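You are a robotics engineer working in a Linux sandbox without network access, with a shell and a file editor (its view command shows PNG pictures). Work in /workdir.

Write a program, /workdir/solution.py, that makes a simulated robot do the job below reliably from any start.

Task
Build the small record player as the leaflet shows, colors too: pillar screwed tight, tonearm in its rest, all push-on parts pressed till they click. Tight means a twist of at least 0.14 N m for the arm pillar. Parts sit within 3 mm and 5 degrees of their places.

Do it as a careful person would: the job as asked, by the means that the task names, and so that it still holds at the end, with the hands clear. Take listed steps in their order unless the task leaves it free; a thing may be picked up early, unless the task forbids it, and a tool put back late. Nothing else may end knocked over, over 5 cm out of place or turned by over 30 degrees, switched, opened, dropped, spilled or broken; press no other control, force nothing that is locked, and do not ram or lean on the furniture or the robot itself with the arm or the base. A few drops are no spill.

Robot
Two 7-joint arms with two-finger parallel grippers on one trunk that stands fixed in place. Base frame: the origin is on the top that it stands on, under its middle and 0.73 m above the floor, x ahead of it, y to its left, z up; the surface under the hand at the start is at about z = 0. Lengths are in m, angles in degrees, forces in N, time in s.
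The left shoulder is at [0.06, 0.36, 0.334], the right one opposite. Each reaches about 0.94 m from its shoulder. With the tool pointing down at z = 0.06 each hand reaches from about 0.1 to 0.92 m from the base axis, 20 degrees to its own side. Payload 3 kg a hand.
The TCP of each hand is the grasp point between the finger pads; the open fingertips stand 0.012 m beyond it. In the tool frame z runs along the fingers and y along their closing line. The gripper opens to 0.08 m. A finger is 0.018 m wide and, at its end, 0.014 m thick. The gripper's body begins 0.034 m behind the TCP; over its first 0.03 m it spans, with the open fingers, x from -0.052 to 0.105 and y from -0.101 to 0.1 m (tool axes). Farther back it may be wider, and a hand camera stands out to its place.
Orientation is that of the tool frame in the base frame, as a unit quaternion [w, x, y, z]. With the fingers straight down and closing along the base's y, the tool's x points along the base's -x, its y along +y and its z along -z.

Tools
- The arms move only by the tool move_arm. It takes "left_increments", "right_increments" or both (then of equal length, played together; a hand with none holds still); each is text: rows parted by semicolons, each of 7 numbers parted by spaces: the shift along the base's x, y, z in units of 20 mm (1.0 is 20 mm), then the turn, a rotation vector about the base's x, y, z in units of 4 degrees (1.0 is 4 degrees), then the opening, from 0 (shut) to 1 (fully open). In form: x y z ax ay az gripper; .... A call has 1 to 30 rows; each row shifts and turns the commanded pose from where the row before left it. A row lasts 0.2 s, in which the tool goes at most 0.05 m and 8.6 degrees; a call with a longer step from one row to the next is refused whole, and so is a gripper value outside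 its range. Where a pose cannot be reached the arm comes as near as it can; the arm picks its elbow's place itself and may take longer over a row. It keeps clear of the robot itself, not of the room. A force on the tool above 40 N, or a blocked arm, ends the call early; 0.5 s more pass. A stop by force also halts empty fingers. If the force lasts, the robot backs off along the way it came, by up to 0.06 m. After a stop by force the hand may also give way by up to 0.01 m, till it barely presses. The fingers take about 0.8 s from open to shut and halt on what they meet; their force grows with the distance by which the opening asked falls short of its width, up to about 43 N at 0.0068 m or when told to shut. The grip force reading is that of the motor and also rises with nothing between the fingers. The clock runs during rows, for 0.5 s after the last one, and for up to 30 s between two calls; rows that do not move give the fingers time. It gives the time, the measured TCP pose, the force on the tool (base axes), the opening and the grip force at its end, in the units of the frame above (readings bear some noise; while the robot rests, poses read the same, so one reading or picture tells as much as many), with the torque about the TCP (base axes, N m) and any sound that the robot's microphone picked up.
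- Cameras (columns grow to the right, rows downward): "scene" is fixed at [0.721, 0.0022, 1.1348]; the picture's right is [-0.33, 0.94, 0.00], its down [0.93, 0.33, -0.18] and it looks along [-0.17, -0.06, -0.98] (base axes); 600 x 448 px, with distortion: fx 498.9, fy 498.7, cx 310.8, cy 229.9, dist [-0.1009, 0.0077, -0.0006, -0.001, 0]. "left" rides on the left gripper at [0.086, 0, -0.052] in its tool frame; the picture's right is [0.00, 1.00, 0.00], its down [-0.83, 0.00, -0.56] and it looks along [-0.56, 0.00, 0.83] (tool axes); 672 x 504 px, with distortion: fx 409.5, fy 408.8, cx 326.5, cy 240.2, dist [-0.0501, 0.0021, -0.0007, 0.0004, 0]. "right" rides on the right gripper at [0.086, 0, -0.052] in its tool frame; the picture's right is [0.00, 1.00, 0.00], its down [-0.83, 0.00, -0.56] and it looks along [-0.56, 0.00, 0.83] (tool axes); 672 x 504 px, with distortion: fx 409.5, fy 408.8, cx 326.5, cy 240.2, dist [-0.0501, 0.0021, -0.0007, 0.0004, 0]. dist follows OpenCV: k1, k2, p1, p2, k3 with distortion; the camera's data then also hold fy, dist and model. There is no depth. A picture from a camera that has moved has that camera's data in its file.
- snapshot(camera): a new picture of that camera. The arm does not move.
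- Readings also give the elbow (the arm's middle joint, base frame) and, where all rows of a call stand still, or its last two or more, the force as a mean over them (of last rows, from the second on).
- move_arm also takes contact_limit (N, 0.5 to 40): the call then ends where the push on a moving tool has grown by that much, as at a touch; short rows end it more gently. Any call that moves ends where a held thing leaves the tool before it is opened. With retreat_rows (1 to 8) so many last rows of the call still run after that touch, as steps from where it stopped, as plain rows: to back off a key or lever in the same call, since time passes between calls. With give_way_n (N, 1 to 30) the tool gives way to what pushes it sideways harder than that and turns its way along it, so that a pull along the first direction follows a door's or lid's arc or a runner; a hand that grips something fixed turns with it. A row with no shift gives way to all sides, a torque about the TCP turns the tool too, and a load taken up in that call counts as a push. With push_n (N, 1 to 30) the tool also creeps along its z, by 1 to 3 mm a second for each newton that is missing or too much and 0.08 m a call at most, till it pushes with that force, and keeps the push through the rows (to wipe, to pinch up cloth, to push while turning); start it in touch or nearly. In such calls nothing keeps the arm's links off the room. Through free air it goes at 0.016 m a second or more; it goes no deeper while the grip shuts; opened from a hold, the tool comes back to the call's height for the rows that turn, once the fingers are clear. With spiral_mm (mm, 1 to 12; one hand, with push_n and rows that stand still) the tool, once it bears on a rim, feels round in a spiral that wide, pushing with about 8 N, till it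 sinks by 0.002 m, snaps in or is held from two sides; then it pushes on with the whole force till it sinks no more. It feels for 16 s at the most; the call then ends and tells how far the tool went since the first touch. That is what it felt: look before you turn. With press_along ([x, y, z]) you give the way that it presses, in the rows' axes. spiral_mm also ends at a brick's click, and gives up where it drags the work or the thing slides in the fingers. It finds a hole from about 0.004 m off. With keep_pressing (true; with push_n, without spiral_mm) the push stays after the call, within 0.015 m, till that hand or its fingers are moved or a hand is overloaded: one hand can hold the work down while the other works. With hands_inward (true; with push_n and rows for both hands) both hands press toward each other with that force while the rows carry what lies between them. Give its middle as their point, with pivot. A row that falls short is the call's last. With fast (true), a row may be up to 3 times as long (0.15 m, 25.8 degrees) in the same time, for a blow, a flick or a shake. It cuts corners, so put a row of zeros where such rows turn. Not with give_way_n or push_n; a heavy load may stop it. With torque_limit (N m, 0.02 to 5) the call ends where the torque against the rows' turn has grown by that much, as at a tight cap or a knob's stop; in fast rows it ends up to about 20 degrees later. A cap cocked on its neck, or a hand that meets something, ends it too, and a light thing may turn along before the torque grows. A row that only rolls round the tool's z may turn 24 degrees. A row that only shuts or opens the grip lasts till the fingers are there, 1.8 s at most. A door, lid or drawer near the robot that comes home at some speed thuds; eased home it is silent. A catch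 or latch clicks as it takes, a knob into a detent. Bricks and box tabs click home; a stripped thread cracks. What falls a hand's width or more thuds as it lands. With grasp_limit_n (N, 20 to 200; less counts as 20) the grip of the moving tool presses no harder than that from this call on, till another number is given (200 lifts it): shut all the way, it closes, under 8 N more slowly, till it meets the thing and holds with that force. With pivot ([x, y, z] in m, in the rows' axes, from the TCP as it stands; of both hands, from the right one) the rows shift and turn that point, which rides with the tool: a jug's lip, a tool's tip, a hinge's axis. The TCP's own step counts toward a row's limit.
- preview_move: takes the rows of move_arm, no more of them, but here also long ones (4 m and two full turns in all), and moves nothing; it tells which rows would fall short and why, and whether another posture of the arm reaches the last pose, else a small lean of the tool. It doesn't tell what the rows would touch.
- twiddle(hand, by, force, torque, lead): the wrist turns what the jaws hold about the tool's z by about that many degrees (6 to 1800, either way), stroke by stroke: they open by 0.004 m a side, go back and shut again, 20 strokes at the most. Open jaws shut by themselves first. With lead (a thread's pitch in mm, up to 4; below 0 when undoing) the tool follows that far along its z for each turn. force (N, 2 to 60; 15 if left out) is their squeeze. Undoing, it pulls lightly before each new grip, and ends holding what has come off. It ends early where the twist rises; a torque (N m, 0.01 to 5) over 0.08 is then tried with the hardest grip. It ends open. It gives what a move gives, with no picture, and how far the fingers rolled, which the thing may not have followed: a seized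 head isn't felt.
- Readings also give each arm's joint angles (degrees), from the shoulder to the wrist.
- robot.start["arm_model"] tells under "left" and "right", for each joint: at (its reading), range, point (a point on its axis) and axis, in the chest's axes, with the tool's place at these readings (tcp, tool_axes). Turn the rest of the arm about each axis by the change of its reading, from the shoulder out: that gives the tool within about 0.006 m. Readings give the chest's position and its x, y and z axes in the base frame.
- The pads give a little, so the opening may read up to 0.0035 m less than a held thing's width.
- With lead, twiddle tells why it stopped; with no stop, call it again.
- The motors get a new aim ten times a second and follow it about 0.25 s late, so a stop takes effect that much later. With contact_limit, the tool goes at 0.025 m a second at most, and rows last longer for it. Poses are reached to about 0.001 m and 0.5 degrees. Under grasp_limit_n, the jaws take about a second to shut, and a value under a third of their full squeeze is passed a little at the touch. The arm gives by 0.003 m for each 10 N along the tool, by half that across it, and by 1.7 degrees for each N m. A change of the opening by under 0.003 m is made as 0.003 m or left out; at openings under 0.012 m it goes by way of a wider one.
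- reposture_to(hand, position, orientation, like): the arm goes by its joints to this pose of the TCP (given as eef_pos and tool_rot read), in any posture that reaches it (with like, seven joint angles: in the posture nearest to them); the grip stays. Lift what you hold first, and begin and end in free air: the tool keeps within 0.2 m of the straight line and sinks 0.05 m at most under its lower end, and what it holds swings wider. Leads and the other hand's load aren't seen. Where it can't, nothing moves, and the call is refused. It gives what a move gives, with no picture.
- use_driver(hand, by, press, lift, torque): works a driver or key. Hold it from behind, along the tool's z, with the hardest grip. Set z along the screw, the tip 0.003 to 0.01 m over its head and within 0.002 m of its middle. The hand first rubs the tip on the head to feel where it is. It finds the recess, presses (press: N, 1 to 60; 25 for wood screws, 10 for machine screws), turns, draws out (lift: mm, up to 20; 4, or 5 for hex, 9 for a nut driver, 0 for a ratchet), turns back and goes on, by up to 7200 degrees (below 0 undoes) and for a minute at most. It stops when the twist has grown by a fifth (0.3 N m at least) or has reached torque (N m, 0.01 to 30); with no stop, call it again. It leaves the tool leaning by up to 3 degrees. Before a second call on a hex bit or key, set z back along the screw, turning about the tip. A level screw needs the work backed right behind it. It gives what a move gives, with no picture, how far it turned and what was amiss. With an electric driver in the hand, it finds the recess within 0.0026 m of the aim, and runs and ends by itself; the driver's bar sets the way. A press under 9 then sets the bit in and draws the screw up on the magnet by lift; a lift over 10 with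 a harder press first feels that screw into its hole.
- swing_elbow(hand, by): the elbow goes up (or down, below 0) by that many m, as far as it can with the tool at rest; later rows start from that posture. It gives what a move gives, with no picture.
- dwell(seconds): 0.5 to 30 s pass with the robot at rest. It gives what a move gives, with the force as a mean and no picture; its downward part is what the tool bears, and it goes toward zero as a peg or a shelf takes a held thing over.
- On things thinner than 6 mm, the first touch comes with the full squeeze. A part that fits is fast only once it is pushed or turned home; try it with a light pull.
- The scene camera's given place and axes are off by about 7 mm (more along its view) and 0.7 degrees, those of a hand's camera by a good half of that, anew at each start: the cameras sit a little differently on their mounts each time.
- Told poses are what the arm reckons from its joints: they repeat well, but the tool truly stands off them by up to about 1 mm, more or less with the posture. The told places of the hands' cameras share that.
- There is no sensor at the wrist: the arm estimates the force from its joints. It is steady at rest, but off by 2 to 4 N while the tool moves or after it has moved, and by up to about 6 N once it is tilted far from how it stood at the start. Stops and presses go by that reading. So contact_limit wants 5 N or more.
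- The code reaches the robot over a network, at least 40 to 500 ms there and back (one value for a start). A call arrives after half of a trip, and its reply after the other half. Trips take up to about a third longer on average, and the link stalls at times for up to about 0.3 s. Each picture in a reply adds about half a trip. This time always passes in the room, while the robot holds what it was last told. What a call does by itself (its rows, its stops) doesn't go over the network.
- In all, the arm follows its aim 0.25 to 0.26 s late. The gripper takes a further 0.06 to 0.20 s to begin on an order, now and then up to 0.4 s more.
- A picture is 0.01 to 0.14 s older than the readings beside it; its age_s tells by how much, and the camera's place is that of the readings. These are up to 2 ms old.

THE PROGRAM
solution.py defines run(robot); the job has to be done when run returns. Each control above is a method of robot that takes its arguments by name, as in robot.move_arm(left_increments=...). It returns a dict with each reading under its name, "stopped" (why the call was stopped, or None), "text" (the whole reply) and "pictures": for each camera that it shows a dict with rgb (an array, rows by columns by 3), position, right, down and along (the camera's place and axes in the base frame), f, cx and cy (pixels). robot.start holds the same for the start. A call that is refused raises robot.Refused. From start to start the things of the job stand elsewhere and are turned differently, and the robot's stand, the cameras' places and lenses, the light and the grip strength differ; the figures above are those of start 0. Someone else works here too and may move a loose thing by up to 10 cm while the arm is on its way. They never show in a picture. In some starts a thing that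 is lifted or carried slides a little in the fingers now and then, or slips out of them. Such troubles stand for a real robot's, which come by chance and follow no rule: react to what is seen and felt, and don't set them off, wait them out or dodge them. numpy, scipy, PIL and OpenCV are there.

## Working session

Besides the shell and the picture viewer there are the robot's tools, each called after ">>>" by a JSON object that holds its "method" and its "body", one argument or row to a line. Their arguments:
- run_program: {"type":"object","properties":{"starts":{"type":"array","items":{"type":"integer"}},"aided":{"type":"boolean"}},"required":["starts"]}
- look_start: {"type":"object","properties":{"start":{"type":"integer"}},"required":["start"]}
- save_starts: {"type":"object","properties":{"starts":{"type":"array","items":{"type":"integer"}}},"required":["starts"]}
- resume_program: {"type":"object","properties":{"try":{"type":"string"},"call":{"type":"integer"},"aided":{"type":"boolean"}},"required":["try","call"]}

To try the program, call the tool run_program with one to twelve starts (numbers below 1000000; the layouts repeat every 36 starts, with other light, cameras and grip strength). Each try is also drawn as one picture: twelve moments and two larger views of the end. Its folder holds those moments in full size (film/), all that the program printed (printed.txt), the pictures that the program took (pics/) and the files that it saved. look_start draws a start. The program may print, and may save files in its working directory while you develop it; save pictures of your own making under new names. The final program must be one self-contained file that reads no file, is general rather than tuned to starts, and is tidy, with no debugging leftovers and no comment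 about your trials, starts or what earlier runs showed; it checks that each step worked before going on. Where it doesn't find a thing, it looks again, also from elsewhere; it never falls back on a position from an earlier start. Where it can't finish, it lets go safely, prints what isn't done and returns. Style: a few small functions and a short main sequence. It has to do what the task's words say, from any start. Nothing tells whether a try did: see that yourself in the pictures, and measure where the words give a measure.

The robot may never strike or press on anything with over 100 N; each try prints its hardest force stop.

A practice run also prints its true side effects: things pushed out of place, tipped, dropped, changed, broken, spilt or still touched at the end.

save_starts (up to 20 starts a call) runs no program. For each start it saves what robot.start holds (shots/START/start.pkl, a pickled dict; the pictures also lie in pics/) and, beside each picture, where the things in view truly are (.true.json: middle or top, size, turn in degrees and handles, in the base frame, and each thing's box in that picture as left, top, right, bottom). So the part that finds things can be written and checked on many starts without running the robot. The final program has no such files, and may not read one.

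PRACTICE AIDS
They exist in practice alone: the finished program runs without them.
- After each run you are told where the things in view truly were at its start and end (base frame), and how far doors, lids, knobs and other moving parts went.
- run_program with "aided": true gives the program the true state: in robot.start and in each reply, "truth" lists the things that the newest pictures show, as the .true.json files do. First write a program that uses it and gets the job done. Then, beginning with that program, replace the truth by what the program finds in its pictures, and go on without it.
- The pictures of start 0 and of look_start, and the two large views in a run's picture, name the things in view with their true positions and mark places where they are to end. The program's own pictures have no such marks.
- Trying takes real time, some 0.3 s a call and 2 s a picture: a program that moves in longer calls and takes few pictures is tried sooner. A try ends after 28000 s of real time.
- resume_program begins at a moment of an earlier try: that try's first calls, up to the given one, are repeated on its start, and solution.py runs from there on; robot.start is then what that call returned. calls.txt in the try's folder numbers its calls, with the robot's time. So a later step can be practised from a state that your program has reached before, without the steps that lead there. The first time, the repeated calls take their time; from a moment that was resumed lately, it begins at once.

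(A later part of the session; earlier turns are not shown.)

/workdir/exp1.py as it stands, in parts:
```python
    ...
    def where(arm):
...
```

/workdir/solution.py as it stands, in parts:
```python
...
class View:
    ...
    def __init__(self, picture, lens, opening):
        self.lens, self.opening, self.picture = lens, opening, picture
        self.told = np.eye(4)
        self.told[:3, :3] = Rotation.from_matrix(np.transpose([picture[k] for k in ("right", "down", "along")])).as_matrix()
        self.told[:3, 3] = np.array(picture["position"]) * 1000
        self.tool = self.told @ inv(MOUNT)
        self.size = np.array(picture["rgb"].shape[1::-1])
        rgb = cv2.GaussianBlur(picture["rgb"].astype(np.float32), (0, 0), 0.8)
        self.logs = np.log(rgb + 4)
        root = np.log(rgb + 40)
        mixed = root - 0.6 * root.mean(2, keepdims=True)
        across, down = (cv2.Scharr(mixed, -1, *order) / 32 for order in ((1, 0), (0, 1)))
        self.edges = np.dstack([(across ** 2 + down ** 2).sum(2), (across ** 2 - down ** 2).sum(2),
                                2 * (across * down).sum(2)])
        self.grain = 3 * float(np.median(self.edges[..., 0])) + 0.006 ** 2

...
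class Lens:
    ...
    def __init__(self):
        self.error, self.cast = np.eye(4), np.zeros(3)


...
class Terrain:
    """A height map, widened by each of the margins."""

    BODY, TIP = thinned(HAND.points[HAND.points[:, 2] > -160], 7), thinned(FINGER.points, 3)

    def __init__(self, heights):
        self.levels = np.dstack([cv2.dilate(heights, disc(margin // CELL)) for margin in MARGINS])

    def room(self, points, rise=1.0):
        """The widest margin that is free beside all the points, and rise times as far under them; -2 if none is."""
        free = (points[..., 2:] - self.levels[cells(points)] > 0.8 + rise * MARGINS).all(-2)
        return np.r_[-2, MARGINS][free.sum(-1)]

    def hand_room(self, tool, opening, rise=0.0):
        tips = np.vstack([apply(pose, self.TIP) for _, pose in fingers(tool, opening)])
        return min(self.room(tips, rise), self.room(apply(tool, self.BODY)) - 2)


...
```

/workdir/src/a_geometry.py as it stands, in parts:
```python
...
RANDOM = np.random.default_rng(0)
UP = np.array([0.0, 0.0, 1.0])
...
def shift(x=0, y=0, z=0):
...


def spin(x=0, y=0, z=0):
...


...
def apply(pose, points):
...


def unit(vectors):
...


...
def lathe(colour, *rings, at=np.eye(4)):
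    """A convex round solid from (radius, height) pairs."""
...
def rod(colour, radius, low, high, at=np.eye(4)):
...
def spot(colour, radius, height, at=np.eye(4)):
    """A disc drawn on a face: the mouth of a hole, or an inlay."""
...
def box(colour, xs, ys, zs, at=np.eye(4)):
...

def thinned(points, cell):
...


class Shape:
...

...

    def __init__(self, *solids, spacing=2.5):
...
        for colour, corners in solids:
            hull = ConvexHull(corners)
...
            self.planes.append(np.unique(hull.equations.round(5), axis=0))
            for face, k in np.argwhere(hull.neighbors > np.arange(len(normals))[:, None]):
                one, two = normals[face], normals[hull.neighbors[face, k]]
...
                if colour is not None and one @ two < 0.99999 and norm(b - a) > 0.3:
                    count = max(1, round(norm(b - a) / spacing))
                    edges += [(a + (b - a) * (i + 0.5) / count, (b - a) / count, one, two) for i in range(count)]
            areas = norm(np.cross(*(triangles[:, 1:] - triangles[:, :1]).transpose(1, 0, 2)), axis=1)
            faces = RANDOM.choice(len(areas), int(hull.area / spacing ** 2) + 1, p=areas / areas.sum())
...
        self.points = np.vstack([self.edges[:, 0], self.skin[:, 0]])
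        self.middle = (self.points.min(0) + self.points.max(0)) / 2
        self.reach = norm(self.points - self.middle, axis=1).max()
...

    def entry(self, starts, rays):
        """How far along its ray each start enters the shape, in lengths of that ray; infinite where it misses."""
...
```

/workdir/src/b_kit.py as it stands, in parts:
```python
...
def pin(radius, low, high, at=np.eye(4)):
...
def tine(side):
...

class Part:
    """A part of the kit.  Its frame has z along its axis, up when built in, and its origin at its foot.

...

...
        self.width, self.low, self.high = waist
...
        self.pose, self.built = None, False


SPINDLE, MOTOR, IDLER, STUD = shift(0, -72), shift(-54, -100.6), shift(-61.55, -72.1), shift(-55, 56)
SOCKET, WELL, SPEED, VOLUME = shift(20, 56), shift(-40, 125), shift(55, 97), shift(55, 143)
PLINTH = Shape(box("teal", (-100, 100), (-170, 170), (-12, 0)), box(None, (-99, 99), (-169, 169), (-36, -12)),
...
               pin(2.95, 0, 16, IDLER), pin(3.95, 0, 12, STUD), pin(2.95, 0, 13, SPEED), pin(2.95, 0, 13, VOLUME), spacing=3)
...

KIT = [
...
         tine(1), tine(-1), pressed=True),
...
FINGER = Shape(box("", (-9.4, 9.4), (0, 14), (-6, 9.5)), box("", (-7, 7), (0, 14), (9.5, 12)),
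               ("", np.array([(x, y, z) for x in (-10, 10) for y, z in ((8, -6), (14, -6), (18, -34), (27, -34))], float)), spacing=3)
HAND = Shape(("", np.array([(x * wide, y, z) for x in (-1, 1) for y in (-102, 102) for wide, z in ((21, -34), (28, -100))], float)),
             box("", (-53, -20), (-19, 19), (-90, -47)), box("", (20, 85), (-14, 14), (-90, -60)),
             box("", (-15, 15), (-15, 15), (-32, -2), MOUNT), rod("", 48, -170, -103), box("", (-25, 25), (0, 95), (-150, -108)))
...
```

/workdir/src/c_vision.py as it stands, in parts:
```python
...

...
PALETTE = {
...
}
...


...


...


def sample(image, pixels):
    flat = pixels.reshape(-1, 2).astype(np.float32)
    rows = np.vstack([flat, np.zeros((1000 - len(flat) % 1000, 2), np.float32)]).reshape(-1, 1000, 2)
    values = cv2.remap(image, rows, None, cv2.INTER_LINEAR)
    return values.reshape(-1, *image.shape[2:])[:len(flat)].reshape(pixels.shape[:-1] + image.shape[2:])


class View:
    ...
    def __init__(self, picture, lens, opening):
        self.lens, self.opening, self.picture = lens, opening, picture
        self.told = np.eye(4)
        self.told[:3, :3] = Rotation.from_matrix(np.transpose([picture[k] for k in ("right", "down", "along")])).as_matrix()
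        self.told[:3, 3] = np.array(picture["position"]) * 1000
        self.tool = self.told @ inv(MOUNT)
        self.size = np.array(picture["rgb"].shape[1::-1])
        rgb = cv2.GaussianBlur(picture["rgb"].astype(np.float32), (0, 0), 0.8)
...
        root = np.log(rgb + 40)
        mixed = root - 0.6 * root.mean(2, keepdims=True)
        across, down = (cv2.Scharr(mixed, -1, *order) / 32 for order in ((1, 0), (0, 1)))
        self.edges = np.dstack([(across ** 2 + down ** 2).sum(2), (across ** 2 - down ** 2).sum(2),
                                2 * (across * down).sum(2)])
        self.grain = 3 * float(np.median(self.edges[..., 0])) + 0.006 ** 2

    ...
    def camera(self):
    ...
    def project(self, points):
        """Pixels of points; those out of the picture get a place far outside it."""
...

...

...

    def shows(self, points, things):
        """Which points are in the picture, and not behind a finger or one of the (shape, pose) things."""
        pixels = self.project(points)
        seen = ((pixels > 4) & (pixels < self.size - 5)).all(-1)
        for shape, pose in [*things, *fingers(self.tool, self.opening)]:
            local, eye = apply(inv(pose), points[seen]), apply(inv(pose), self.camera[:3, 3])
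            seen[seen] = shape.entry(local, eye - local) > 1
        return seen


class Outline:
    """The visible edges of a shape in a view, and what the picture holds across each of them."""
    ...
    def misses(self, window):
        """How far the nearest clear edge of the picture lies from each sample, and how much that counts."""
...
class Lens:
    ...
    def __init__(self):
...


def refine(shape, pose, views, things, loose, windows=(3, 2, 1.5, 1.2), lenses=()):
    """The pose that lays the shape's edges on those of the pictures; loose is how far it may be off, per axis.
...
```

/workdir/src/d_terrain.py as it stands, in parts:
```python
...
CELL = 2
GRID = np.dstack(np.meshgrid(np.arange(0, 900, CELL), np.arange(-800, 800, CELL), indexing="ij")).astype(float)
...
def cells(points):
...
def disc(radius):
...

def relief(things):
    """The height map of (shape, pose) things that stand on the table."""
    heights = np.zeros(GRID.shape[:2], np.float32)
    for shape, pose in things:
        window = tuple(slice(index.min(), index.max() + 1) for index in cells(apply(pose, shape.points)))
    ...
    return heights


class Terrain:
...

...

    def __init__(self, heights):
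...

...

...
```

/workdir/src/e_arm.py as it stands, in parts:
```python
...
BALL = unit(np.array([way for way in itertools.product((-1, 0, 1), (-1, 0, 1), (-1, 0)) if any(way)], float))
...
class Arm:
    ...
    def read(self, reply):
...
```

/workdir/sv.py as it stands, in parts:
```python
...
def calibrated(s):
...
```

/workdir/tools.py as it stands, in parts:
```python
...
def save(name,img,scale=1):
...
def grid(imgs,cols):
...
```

View /workdir/tmp/a.png

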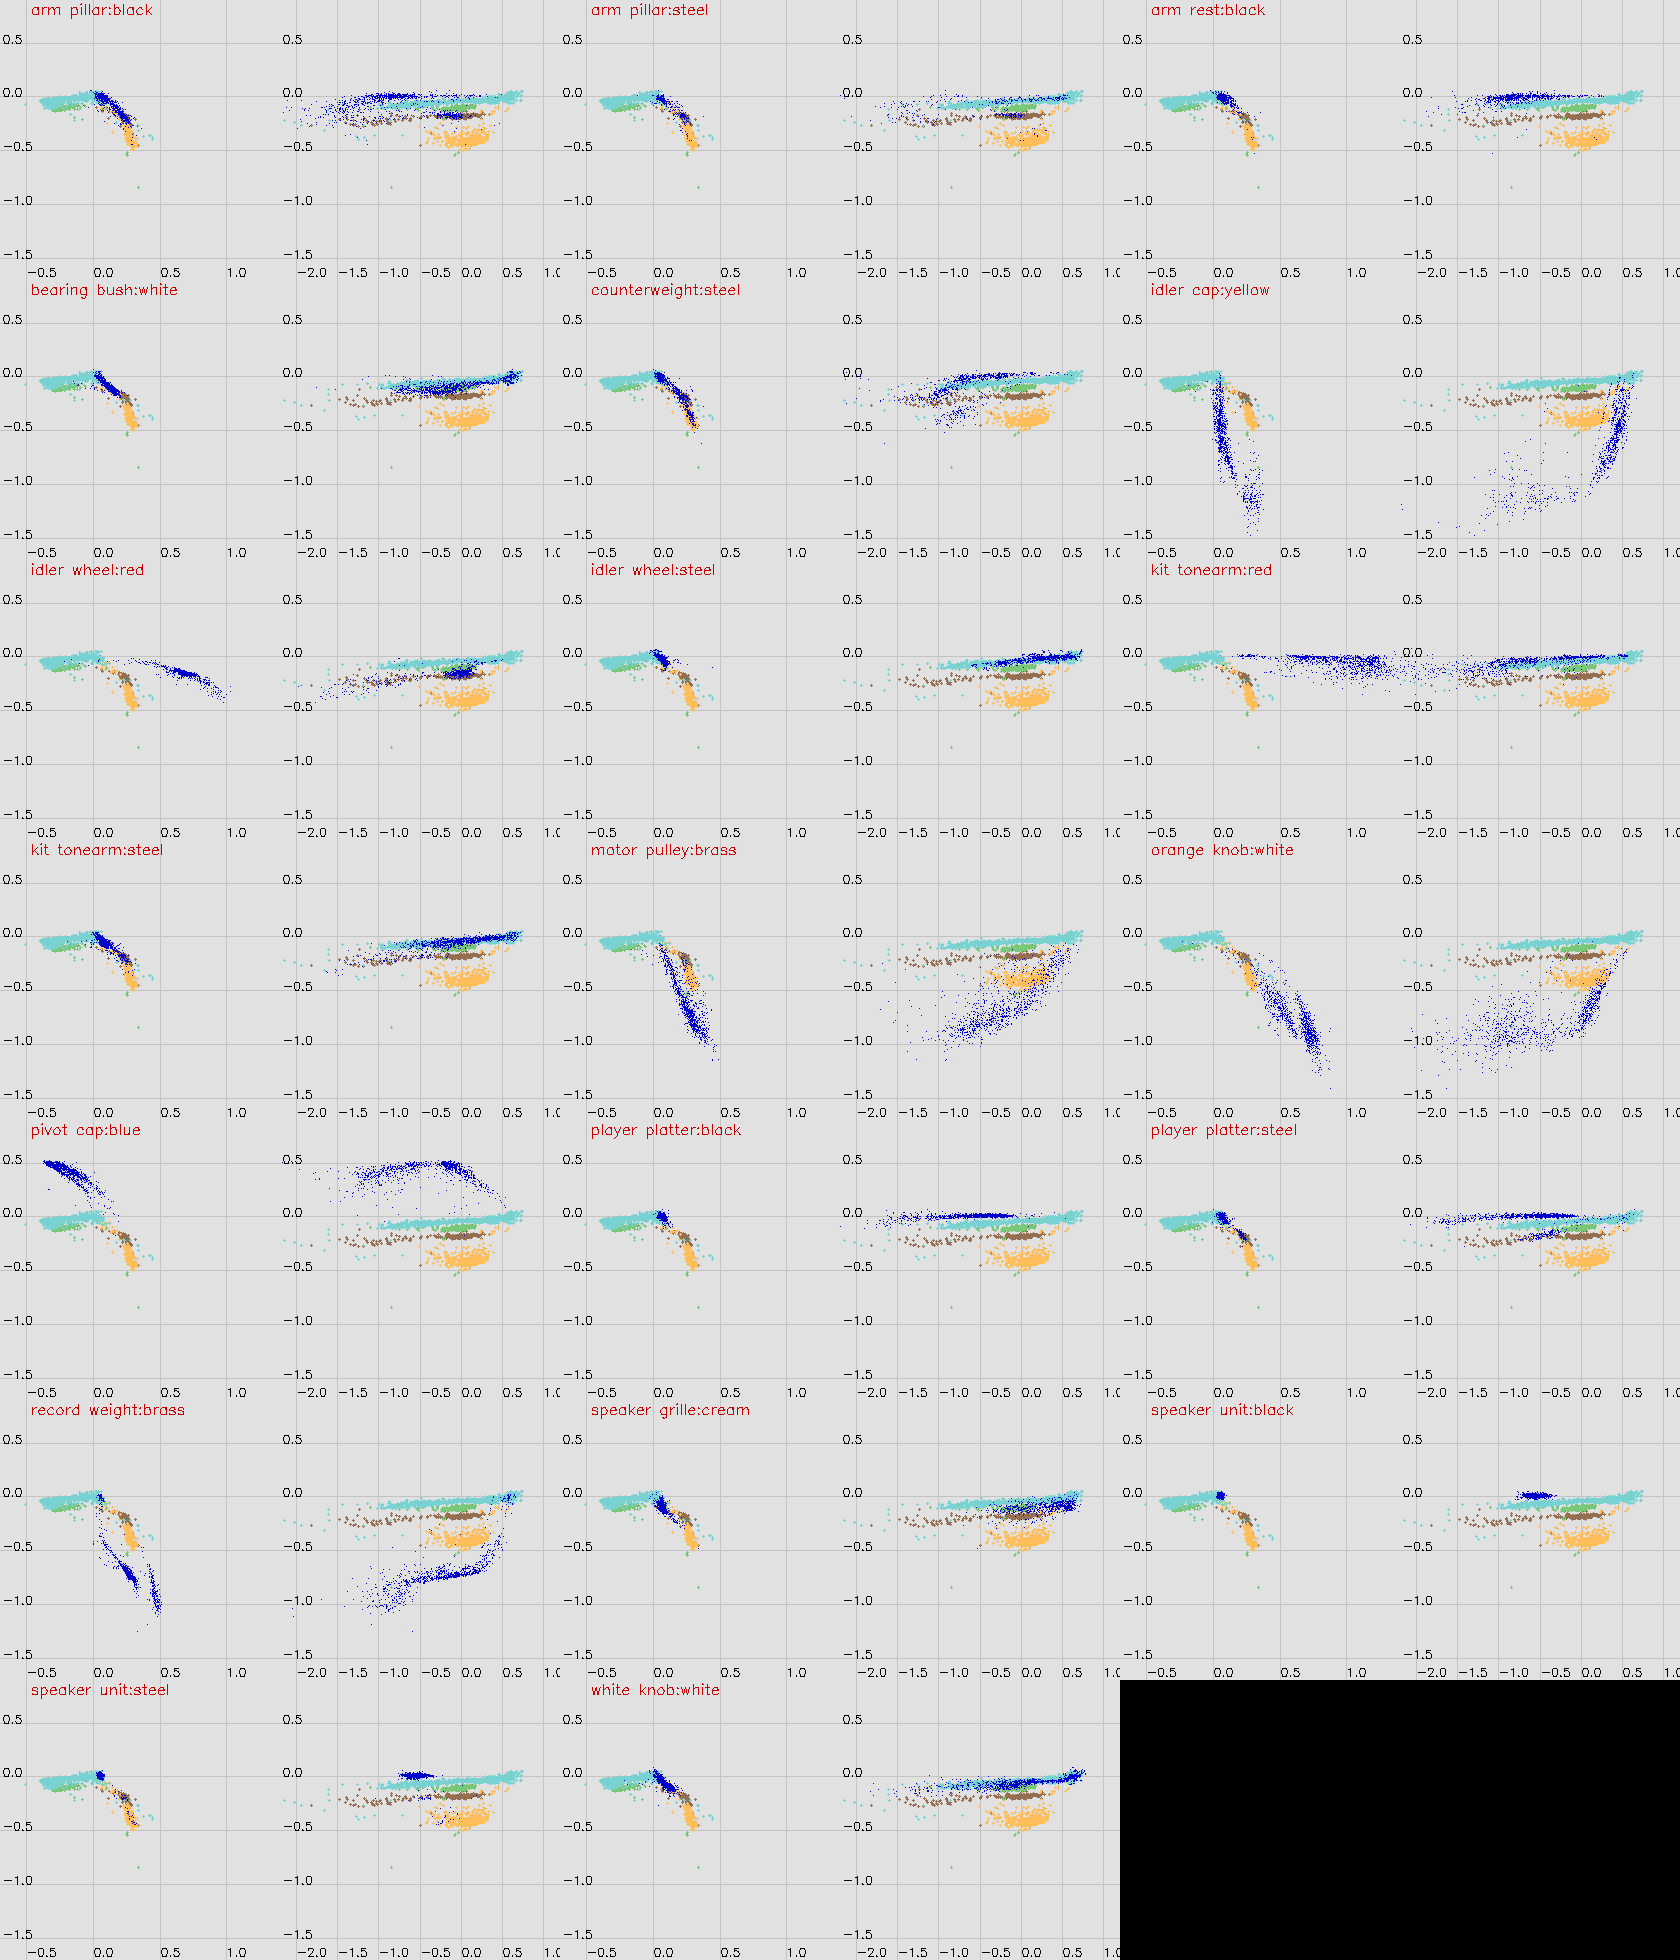

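```bash
cd /workdir && python3 - <<'E'
s=open('src/a_geometry.py').read()
a=s.index('class Shape:')
s=s[:a]+'''def thinned(points, cell):
    """Indices of about one point in each cube of that size."""
    return np.unique(np.floor(points / cell), axis=0, return_index=True)[1]


class Shape:
    """A union of coloured convex solids, with samples of its edges and of its skin.

    A solid without a colour ("") is judged by its edges alone, and one with None only hides what is behind it."""

    def __init__(self, *solids, spacing=2.5):
        self.solids, self.planes, edges, skin, colours = solids, [], [], np.zeros((0, 2, 3)), np.array([], str)
        for colour, corners in solids:
            hull = ConvexHull(corners)
            normals, triangles = hull.equations[:, :3], corners[hull.simplices]
            self.planes.append(np.unique(hull.equations.round(5), axis=0))
            for face, k in np.argwhere(hull.neighbors > np.arange(len(normals))[:, None]):
                one, two = normals[face], normals[hull.neighbors[face, k]]
                a, b = np.delete(triangles[face], k, axis=0)
                if colour is not None and one @ two < 0.99999 and norm(b - a) > 0.3:
                    count = max(1, round(norm(b - a) / spacing))
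                    edges += [(a + (b - a) * (i + 0.5) / count, (b - a) / count, one, two) for i in range(count)]
            areas = norm(np.cross(*(triangles[:, 1:] - triangles[:, :1]).transpose(1, 0, 2)), axis=1)
            faces = RANDOM.choice(len(areas), int(hull.area / spacing ** 2) + 1, p=areas / areas.sum())
            spots = np.einsum("nk,nkd->nd", RANDOM.dirichlet((1, 1, 1), len(faces)), triangles[faces])
            bare = (skin[:, 0] @ self.planes[-1][:, :3].T + self.planes[-1][:, 3]).max(1) > 0.3
            skin = np.vstack([skin[bare], np.stack([spots, normals[faces]], 1)])
            colours = np.r_[colours[bare], [colour or ""] * len(faces)]
        order = RANDOM.permutation(len(skin))
        self.edges, self.skin, self.colours = np.array(edges), skin[order], colours[order]
        self.points = np.vstack([self.edges[:, 0], self.skin[:, 0]])
        self.middle = (self.points.min(0) + self.points.max(0)) / 2
        self.reach = norm(self.points - self.middle, axis=1).max()
        self.balls = [(corners.mean(0), norm(corners - corners.mean(0), axis=1).max()) for _, corners in solids]

    def entry(self, starts, rays):
        """How far along its ray each start enters the shape, in lengths of that ray; infinite where it misses."""
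        first, ways = np.full(len(starts), np.inf), unit(rays)
        for planes, (centre, radius) in zip(self.planes, self.balls):
            near = ((centre - starts) ** 2).sum(1) - ((centre - starts) * ways).sum(1) ** 2 < radius ** 2
            if near.any():
                rate = rays[near] @ planes[:, :3].T + 1e-9
                crossing = -(starts[near] @ planes[:, :3].T + planes[:, 3] + 0.1) / rate
                enter, leave = np.where(rate < 0, crossing, 0).max(1), np.where(rate > 0, crossing, np.inf).min(1)
                first[near] = np.minimum(first[near], np.where(enter < leave, enter, np.inf))
        return first
'''
open('src/a_geometry.py','w').write(s)
s=open('src/d_terrain.py').read()
a=s.index('def thinned'); b=s.index('def relief')
s=s[:a]+s[b:]
s=s.replace("BODY, TIP = thinned(HAND.points[HAND.points[:, 2] > -160], 7), thinned(FINGER.points, 3)","BODY, TIP = HAND.points[thinned(HAND.points, 8)], FINGER.points[thinned(FINGER.points, 3)]")
open('src/d_terrain.py','w').write(s)
s=open('src/b_kit.py').read()
a=s.index('class Part:'); b=s.index('MOUNT = ')
s=s[:a]+'''class Part:
    """A part of the kit.  Its frame has z along its axis, up when built in, and its origin at its foot.

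    The first solid is the one to search for; the waist (width, from, to) is where the fingers take it."""

    def __init__(self, name, seat, waist, *solids, bores=(0, 0), pressed=False):
        self.name, self.seat, self.bores, self.pressed = name, seat, bores, pressed
        self.width, self.low, self.high = waist
        self.top = max(corners[:, 2].max() for _, corners in solids if norm(corners[:, :2].mean(0)) < 1)
        mouths = [spot("", radius, height) for radius, height in zip(bores, (0, self.top)) if radius]
        self.shape = Shape(*solids, *mouths, spacing=np.clip(max(np.ptp(c, axis=0).max() for _, c in solids) / 16, 1.5, 4))
        self.round = all(norm(corners[:, :2].mean(0)) < 1 for _, corners in solids)
        self.pose, self.built = None, False


SPINDLE, MOTOR, IDLER, STUD = shift(0, -72), shift(-54, -100.6), shift(-61.55, -72.1), shift(-55, 56)
SOCKET, WELL, SPEED, VOLUME = shift(20, 56), shift(-40, 125), shift(55, 97), shift(55, 143)
PLINTH = Shape(box("teal", (-100, 100), (-170, 170), (-12, 0)), box(None, (-99, 99), (-169, 169), (-36, -12)),
               spot("", 5.25, 0, SOCKET), spot("", 18.5, 0, WELL), pin(3.9, 0, 62, SPINDLE), pin(2.45, 0, 14, MOTOR),
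               pin(2.95, 0, 16, IDLER), pin(3.95, 0, 12, STUD), pin(2.95, 0, 13, SPEED), pin(2.95, 0, 13, VOLUME), spacing=3)
BOARD = Shape(box("board", (-170, 199), (-400, 400), (-45, -36)), box("wood", (-139, -99), (300, 340), (-36, -22)), spacing=10)
LEAFLET = Shape(box("white", (-3, 0), (-210, 210), (0, 297), spin(y=-27)), spacing=8)

KIT = [
    Part("bearing bush", SPINDLE, (22, 0, 22), rod("white", 11, 0, 22), bores=(4.1, 4.1)),
    Part("motor pulley", MOTOR, (14, 0, 18), rod("brass", 7, 0, 18), bores=(3, 0), pressed=True),
    Part("idler wheel", IDLER, (42, 1, 8.5), rod("red", 21.1, 1, 8.3), rod("steel", 15.8, 0, 9), bores=(3.1, 3.1)),
    Part("idler cap", IDLER @ shift(z=9), (16, 0, 10), rod("yellow", 8, 0, 10), bores=(3.3, 0), pressed=True),
    Part("platter", SPINDLE @ shift(z=4), (34.5, 23, 44), rod("black", 85, 21, 22.5), rod("steel", 87.6, 0, 21.5),
         rod("steel", 17.2, 22, 44.2), bores=(0, 4.1)),
    Part("record weight", SPINDLE @ shift(z=48), (46, 0, 18), rod("brass", 23, 0, 18), bores=(4.1, 4.1)),
    Part("arm rest", SOCKET @ shift(z=-12), (16, 14, 56), rod("black", 7.9, 12, 46), lathe("black", (4, 0), (4.9, 1), (4.9, 12)),
         tine(1), tine(-1), pressed=True),
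    Part("arm pillar", STUD, (26, 0, 30), rod("black", 12.9, 0, 30), pin(2.45, 30, 55.3), bores=(4.6, 0)),
    Part("tonearm", STUD @ shift(z=30), (20, 0, 16), box("red", (102, 128), (-7.5, 7.5), (0, 13)), rod("steel", 10, 0, 16),
         rod("steel", 3.9, 9, 102, shift(z=8) @ spin(y=90)), box("steel", (-42, -7), (-7, 7), (0, 5)), pin(2.9, 5, 21, shift(-32)),
         bores=(2.7, 2.7)),
    Part("counterweight", STUD @ shift(-32, 0, 35), (18.5, 0, 13), rod("black", 9.2, 0, 13), bores=(3, 3), pressed=True),
    Part("pivot cap", STUD @ shift(z=46), (16, 0, 13), rod("blue", 7.9, 0, 13), bores=(3, 0), pressed=True),
    Part("speaker", WELL @ shift(z=-14), (50, 14, 26), rod("steel", 25, 14, 25.5), rod("steel", 17.8, 0, 14), spot("black", 22.9, 25.5)),
    Part("orange knob", VOLUME, (24, 0, 20), rod("orange", 11.7, 0, 20), bores=(3.3, 0), pressed=True),
    Part("white knob", SPEED, (24, 0, 20), rod("white", 11.7, 0, 20), bores=(3.3, 0), pressed=True),
    Part("grille", WELL, (58, 0, 18), rod("white", 29, 0, 18), pressed=True),
]

'''+s[b:]
open('src/b_kit.py','w').write(s)
s=open('src/c_vision.py').read()
s=s.replace('''def sample(image''','''# Each material from shade to glare, as log(red / green), log(blue / green) and log brightness against the board,
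# and how much it spreads about that line.
PALETTE = {
    "board": (0.025, [(0.18, -0.27, -2.4), (0.18, -0.22, -1), (0.16, -0.18, 0), (0.13, -0.15, 0.3)]),
    "wood": (0.04, [(0.25, -0.5, -1.5), (0.22, -0.41, 0.1), (0.1, -0.3, 0.4), (0.04, -0.17, 0.5)]),
    "mat": (0.035, [(-0.3, -0.16, -1.6), (-0.31, -0.11, -0.1), (-0.19, -0.08, 0.15)]),
    "teal": (0.04, [(-0.38, -0.12, -1.6), (-0.38, -0.04, 0.2), (-0.2, 0, 0.55), (-0.08, 0, 0.6)]),
    "black": (0.035, [(0.05, -0.1, -2.6), (0.01, -0.01, -1.3), (0, 0, -0.4)]),
    "white": (0.035, [(0.06, -0.12, -0.7), (0.03, -0.07, 0), (0, 0, 0.7)]),
    "steel": (0.04, [(0.08, -0.12, -1.6), (0.01, -0.02, -0.7), (0, 0, 0.7)]),
    "yellow": (0.08, [(0.25, -1.25, -1.8), (0.12, -1.1, -0.1), (0.02, -0.75, 0.33), (-0.01, -0.2, 0.52)]),
    "brass": (0.08, [(0.38, -1.0, -1.8), (0.22, -0.75, -0.3), (0.15, -0.62, 0.2), (0, -0.3, 0.45), (0, 0, 0.6)]),
    "orange": (0.09, [(0.68, -1.0, -2), (0.63, -0.85, -0.1), (0.35, -0.45, 0.25)]),
    "red": (0.11, [(1.15, -0.15, -2.2), (0.9, -0.15, -0.6), (0.6, -0.1, 0), (0.3, -0.03, 0.35)]),
    "blue": (0.08, [(-0.12, 0.28, -2), (-0.36, 0.48, -0.25), (-0.12, 0.27, 0.3)]),
}
NAMES, GROUNDS = list(PALETTE), 4
TONES = np.arange(-0.7, 1.5, 0.02), np.arange(-1.6, 0.7, 0.02), np.arange(-3, 1, 0.2)


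def palette_table():
    """For each tone, how well it stands for each material rather than for any other."""
    likeness = []
    for spread, line in PALETTE.values():
        stops = np.vstack([np.linspace(a, b, 8) for a, b in zip(line, line[1:])])
        bells = [np.exp(-0.5 * ((tones - stops[:, k, None]) / width) ** 2) for k, (tones, width) in enumerate(zip(TONES, (spread, spread, 0.2)))]
        likeness.append(np.max([np.einsum("i,j,k", *bell).astype(np.float32) for bell in zip(*bells)], 0) * 0.04 / spread)
    likeness = np.stack(likeness, -1)
    return likeness / (likeness[..., :GROUNDS].sum(-1) + likeness[..., GROUNDS:].max(-1) + 0.003)[..., None]


MATERIALS = palette_table()


def sample(image''')
s=s.replace('''        self.logs = np.log(rgb + 4)
''','''        self.tones = np.log(rgb + 4) @ np.float32([[1, 0, 1 / 3], [-1, -1, 1 / 3], [0, 1, 1 / 3]])
''')
s=s.replace('''    def shows(self''','''    def materials(self, tones):
        tones = tones - self.lens.cast
        return MATERIALS[tuple(np.clip(np.rint((tones[..., k] - axis[0]) / (axis[1] - axis[0])).astype(int), 0, len(axis) - 1)
                               for k, axis in enumerate(TONES))]

    def tones_at(self, points):
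        return sample(self.tones, self.project(points))

    def shows(self''')
s=s.replace("self.error, self.cast = np.eye(4), np.zeros(3)","self.error, self.cast = np.eye(4), np.array([0, 0, 4.95])")
open('src/c_vision.py','w').write(s)
E
cat > src/f_search.py <<'E'


# ---------------------------------------------------------------- finding things

def overhead(views, points, things=()):
    """The mean of what the views show of the materials at these points; near views count most."""
    total, weight = np.zeros((len(points), len(NAMES))), np.full(len(points), 1e-3)
    for view in views:
        seen = view.shows(points, things)
        share = (300 / norm(points[seen] - view.camera[:3, 3], axis=1)) ** 3
        total[seen] += view.materials(view.tones_at(points[seen])) * share[:, None]
        weight[seen] += share
    return total / weight[:, None]


def best_views(views, place, things, count=4):
    """The nearest views that show the place."""
    around = place + 6 * BALL * (1, 1, -1)
    merit = [view.shows(around, things).mean() ** 2 / norm(view.camera[:3, 3] - place) for view in views]
    return [views[k] for k in np.argsort(merit)[::-1][:count] if merit[k] > 0.2 * max(merit)]


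def colour_fit(shape, poses, views, things=None, count=100):
    """For each pose, how much of the skin that faces the cameras has its own colour in the pictures."""
    coloured = np.flatnonzero(shape.colours != "")[:count]
    points, normals = np.einsum("pij,nkj->kpni", poses[:, :3, :3], shape.skin[coloured])
    points, own = points + poses[:, None, :3, 3], [NAMES.index(name) for name in shape.colours[coloured]]
    total, weight = 0, 1e-6
    for view in views:
        share = np.maximum((unit(view.camera[:3, 3] - points) * normals).sum(2), 0)
        if things is not None:
            share = share * view.shows(points[0], [(shape, poses[0]), *things])
        total = total + (share * view.materials(view.tones_at(points))[:, np.arange(len(own)), own]).sum(1)
        weight = weight + share.sum(1)
    return total / weight


def edge_fit(shape, pose, views, things):
    """How much of the shape's outline the pictures bear out."""
    found, whole = 0, 3
    for view in views:
        outline = Outline(shape, pose, view, things, 4)
        found += outline.misses(1.3 + 150 / norm(view.camera[:3, 3] - pose[:3, 3]))[1].sum()
        whole += outline.weight.sum() / 8
    return found / whole


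def bore_fit(part, pose, views, things):
    """From -1 to 1: whether the ends that the pictures show are open or closed as the part's are."""
    ring = np.array([(np.cos(angle), np.sin(angle), 0) for angle in np.radians(range(0, 360, 45))])
    total, weight, radius = 0, 0.3, max(part.bores)
    for bore, height, outward in zip(part.bores, (0, part.top), (-1, 1)):
        points = apply(pose, np.vstack([ring * radius * 0.45, ring * (radius + 2.3)]) + UP * height)
        for view in views if radius else ():
            share = max(0, outward * pose[:3, 2] @ unit(view.camera[:3, 3] - points[0]) - 0.25) * view.shows(points, things).all()
            inner, outer = view.tones_at(points)[:, 2].reshape(2, -1)
            darkness = np.clip((np.median(outer) - inner.mean() - 0.2) / 0.15, -1, 1)
            total, weight = total + share * darkness * (1 if bore else -1), weight + share
    return total / weight


def merit(part, pose, views, things):
    return (edge_fit(part.shape, pose, views, things) + 0.6 * colour_fit(part.shape, pose[None], views, things, 300)[0]
            + 0.1 * bore_fit(part, pose, views, things))


def stances(part):
    """The turns in which a part may be found."""
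    if part.name == "tonearm":
        return [spin(z=yaw) for yaw in range(0, 360, 8)]
    tilts = (0, 8) if part.name == "platter" else (90,) if part.top > 50 else (0, 25, 55, 90, 155, 180)
    rolls = (0,) if part.round else (0, 90)
    return [spin(z=yaw) @ spin(y=tilt) @ spin(z=roll) for tilt in tilts for roll in rolls
            for yaw in range(0, 360, 360 if tilt % 180 == 0 else 20 if part.top > 50 else 30 if tilt == 90 else 60)] + [np.eye(4)] * (part.top > 50)


def settled(shape, poses, floor):
    """The poses lowered till the shape rests on the floor."""
    points = np.einsum("pij,nj->pni", poses[:, :3, :3], shape.points[::len(shape.points) // 150]) + poses[:, None, :3, 3]
    poses[:, 2, 3] += (floor[cells(points)] - points[..., 2]).max(1)
    return poses


def examine(part, place, views, things, floor, tries=6):
    """The best (merit, pose) of the part with its first solid near the place."""
    shape, views = part.shape, best_views(views, place, things)
    steps = np.array([shift(x, y) for x in (-4, -2, 0, 2, 4) for y in (-4, -2, 0, 2, 4)])
    guesses = []
    for turn in stances(part) if views else ():
        poses = settled(shape, steps @ shift(*place) @ turn @ shift(*-shape.balls[0][0]), floor)
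        fits = colour_fit(shape, poses, views) - 0.002 * norm(steps[:, :2, 3], axis=1)
        pose = poses[fits.argmax()]
        guesses.append((fits.max() + edge_fit(shape, pose, views[:3], ()) + 0.1 * bore_fit(part, pose, views[:3], ()), pose))
    poses = [refine(shape, pose, views, things, (3, 3, 1.5, 10, 10, 10), (3, 2, 1.5)) for _, pose in sorted(guesses, key=first)[::-1][:tries]]
    return max([(merit(part, pose, views, things), pose) for pose in poses], key=first, default=(0, None))


def first(pair):
    return pair[0]


def peaks(part, seen, count):
    """The cells of an overhead map where a patch like the part's first solid stands out."""
    colour, corners = part.shape.solids[0]
    radius = max(2, int(np.sqrt(np.prod(np.sort(np.ptp(corners, axis=0))[1:]) / 4) / CELL))
    patch = seen[..., NAMES.index(colour)].astype(np.float32)
    inner, outer = (cv2.filter2D(patch, -1, disc(r).astype(np.float32)) for r in (radius, radius + 4))
    contrast = inner / disc(radius).sum() - (outer - inner) / (disc(radius + 4).sum() - disc(radius).sum())
    tops = np.argwhere((contrast == cv2.dilate(contrast, disc(radius + 2))) & (contrast > max(0.06, 0.3 * contrast.max())))
    return sorted(map(tuple, tops), key=lambda cell: -contrast[cell])[:count]
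E
cat >> sv.py <<'E'
K={p.name:p for p in KIT}
def balance(V,lens,B):
    pts=apply(B,BOARD.skin[(BOARD.colours=='board')&(BOARD.skin[:,1,2]>.9),0])
    for l in lens.values():
        t=np.vstack([v.tones_at(pts[v.shows(pts,[(PLINTH,B)])]) for v in V.values() if v.lens is l])
        l.cast=np.r_[np.median(t[:,:2],0)-(.16,-.18),np.percentile(t[:,2],70)]
ALIAS={'platter':'player platter','tonearm':'kit tonearm','speaker':'speaker unit','grille':'speaker grille','orange knob':'ribbed knob','white knob':'ribbed knob'}
def nearest_truth(part,pose,T):
    c=apply(pose,part.shape.middle); L=[t for t in T if t['name']==ALIAS.get(part.name,part.name)]
    if not L: return None,99
    t=min(L,key=lambda t:norm(np.array(t['centre'])*1000-c)); return t,norm(np.array(t['centre'])*1000-c)
def tilt(P): return np.degrees(np.arccos(np.clip(P[2,2],-1,1)))
E
rm -f tmp/*.png; python3 - <<'E'
import time; t=time.time()
from sv import *
print('import',time.time()-t)
COL=np.array([(110,80,60),(200,160,100),(40,100,60),(60,160,160),(0,0,0),(255,255,255),(150,150,200),(255,255,0),(200,150,0),(255,100,0),(255,0,0),(0,0,255)])
ims=[]
for s in (37,38,54,63):
    V,T,lens,B=calibrated(s); balance(V,lens,B); things=[(PLINTH,B)]; floor=relief([(BOARD,B),(PLINTH,B)])
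    t=time.time(); i,j=cells(B[:3,3]); w=np.s_[i-140:i+115,j-290:j+290]
    pts=np.dstack([GRID[w],floor[w]+10]); m=overhead(list(V.values()),pts.reshape(-1,3),things).reshape(*pts.shape[:2],-1); print(time.time()-t)
    im=((m**2@COL)/((m**2).sum(2,keepdims=True)+1e-3)).astype(np.uint8); im=cv2.resize(im,None,fx=1.5,fy=1.5)
    for k,p in enumerate(KIT):
        for n,c in enumerate(peaks(p,m,4)): cv2.putText(im,p.name[:2]+p.name.split()[-1][0]+str(n),(int(c[1]*1.5),int(c[0]*1.5)+(k%5-2)*7),0,.3,(255,0,255))
    ims.append(im)
save('a.png',grid(ims,2))
E
```

```text
import 1.138479232788086
1.5169739723205566
1.5187132358551025
1.4769461154937744
1.378692626953125
```

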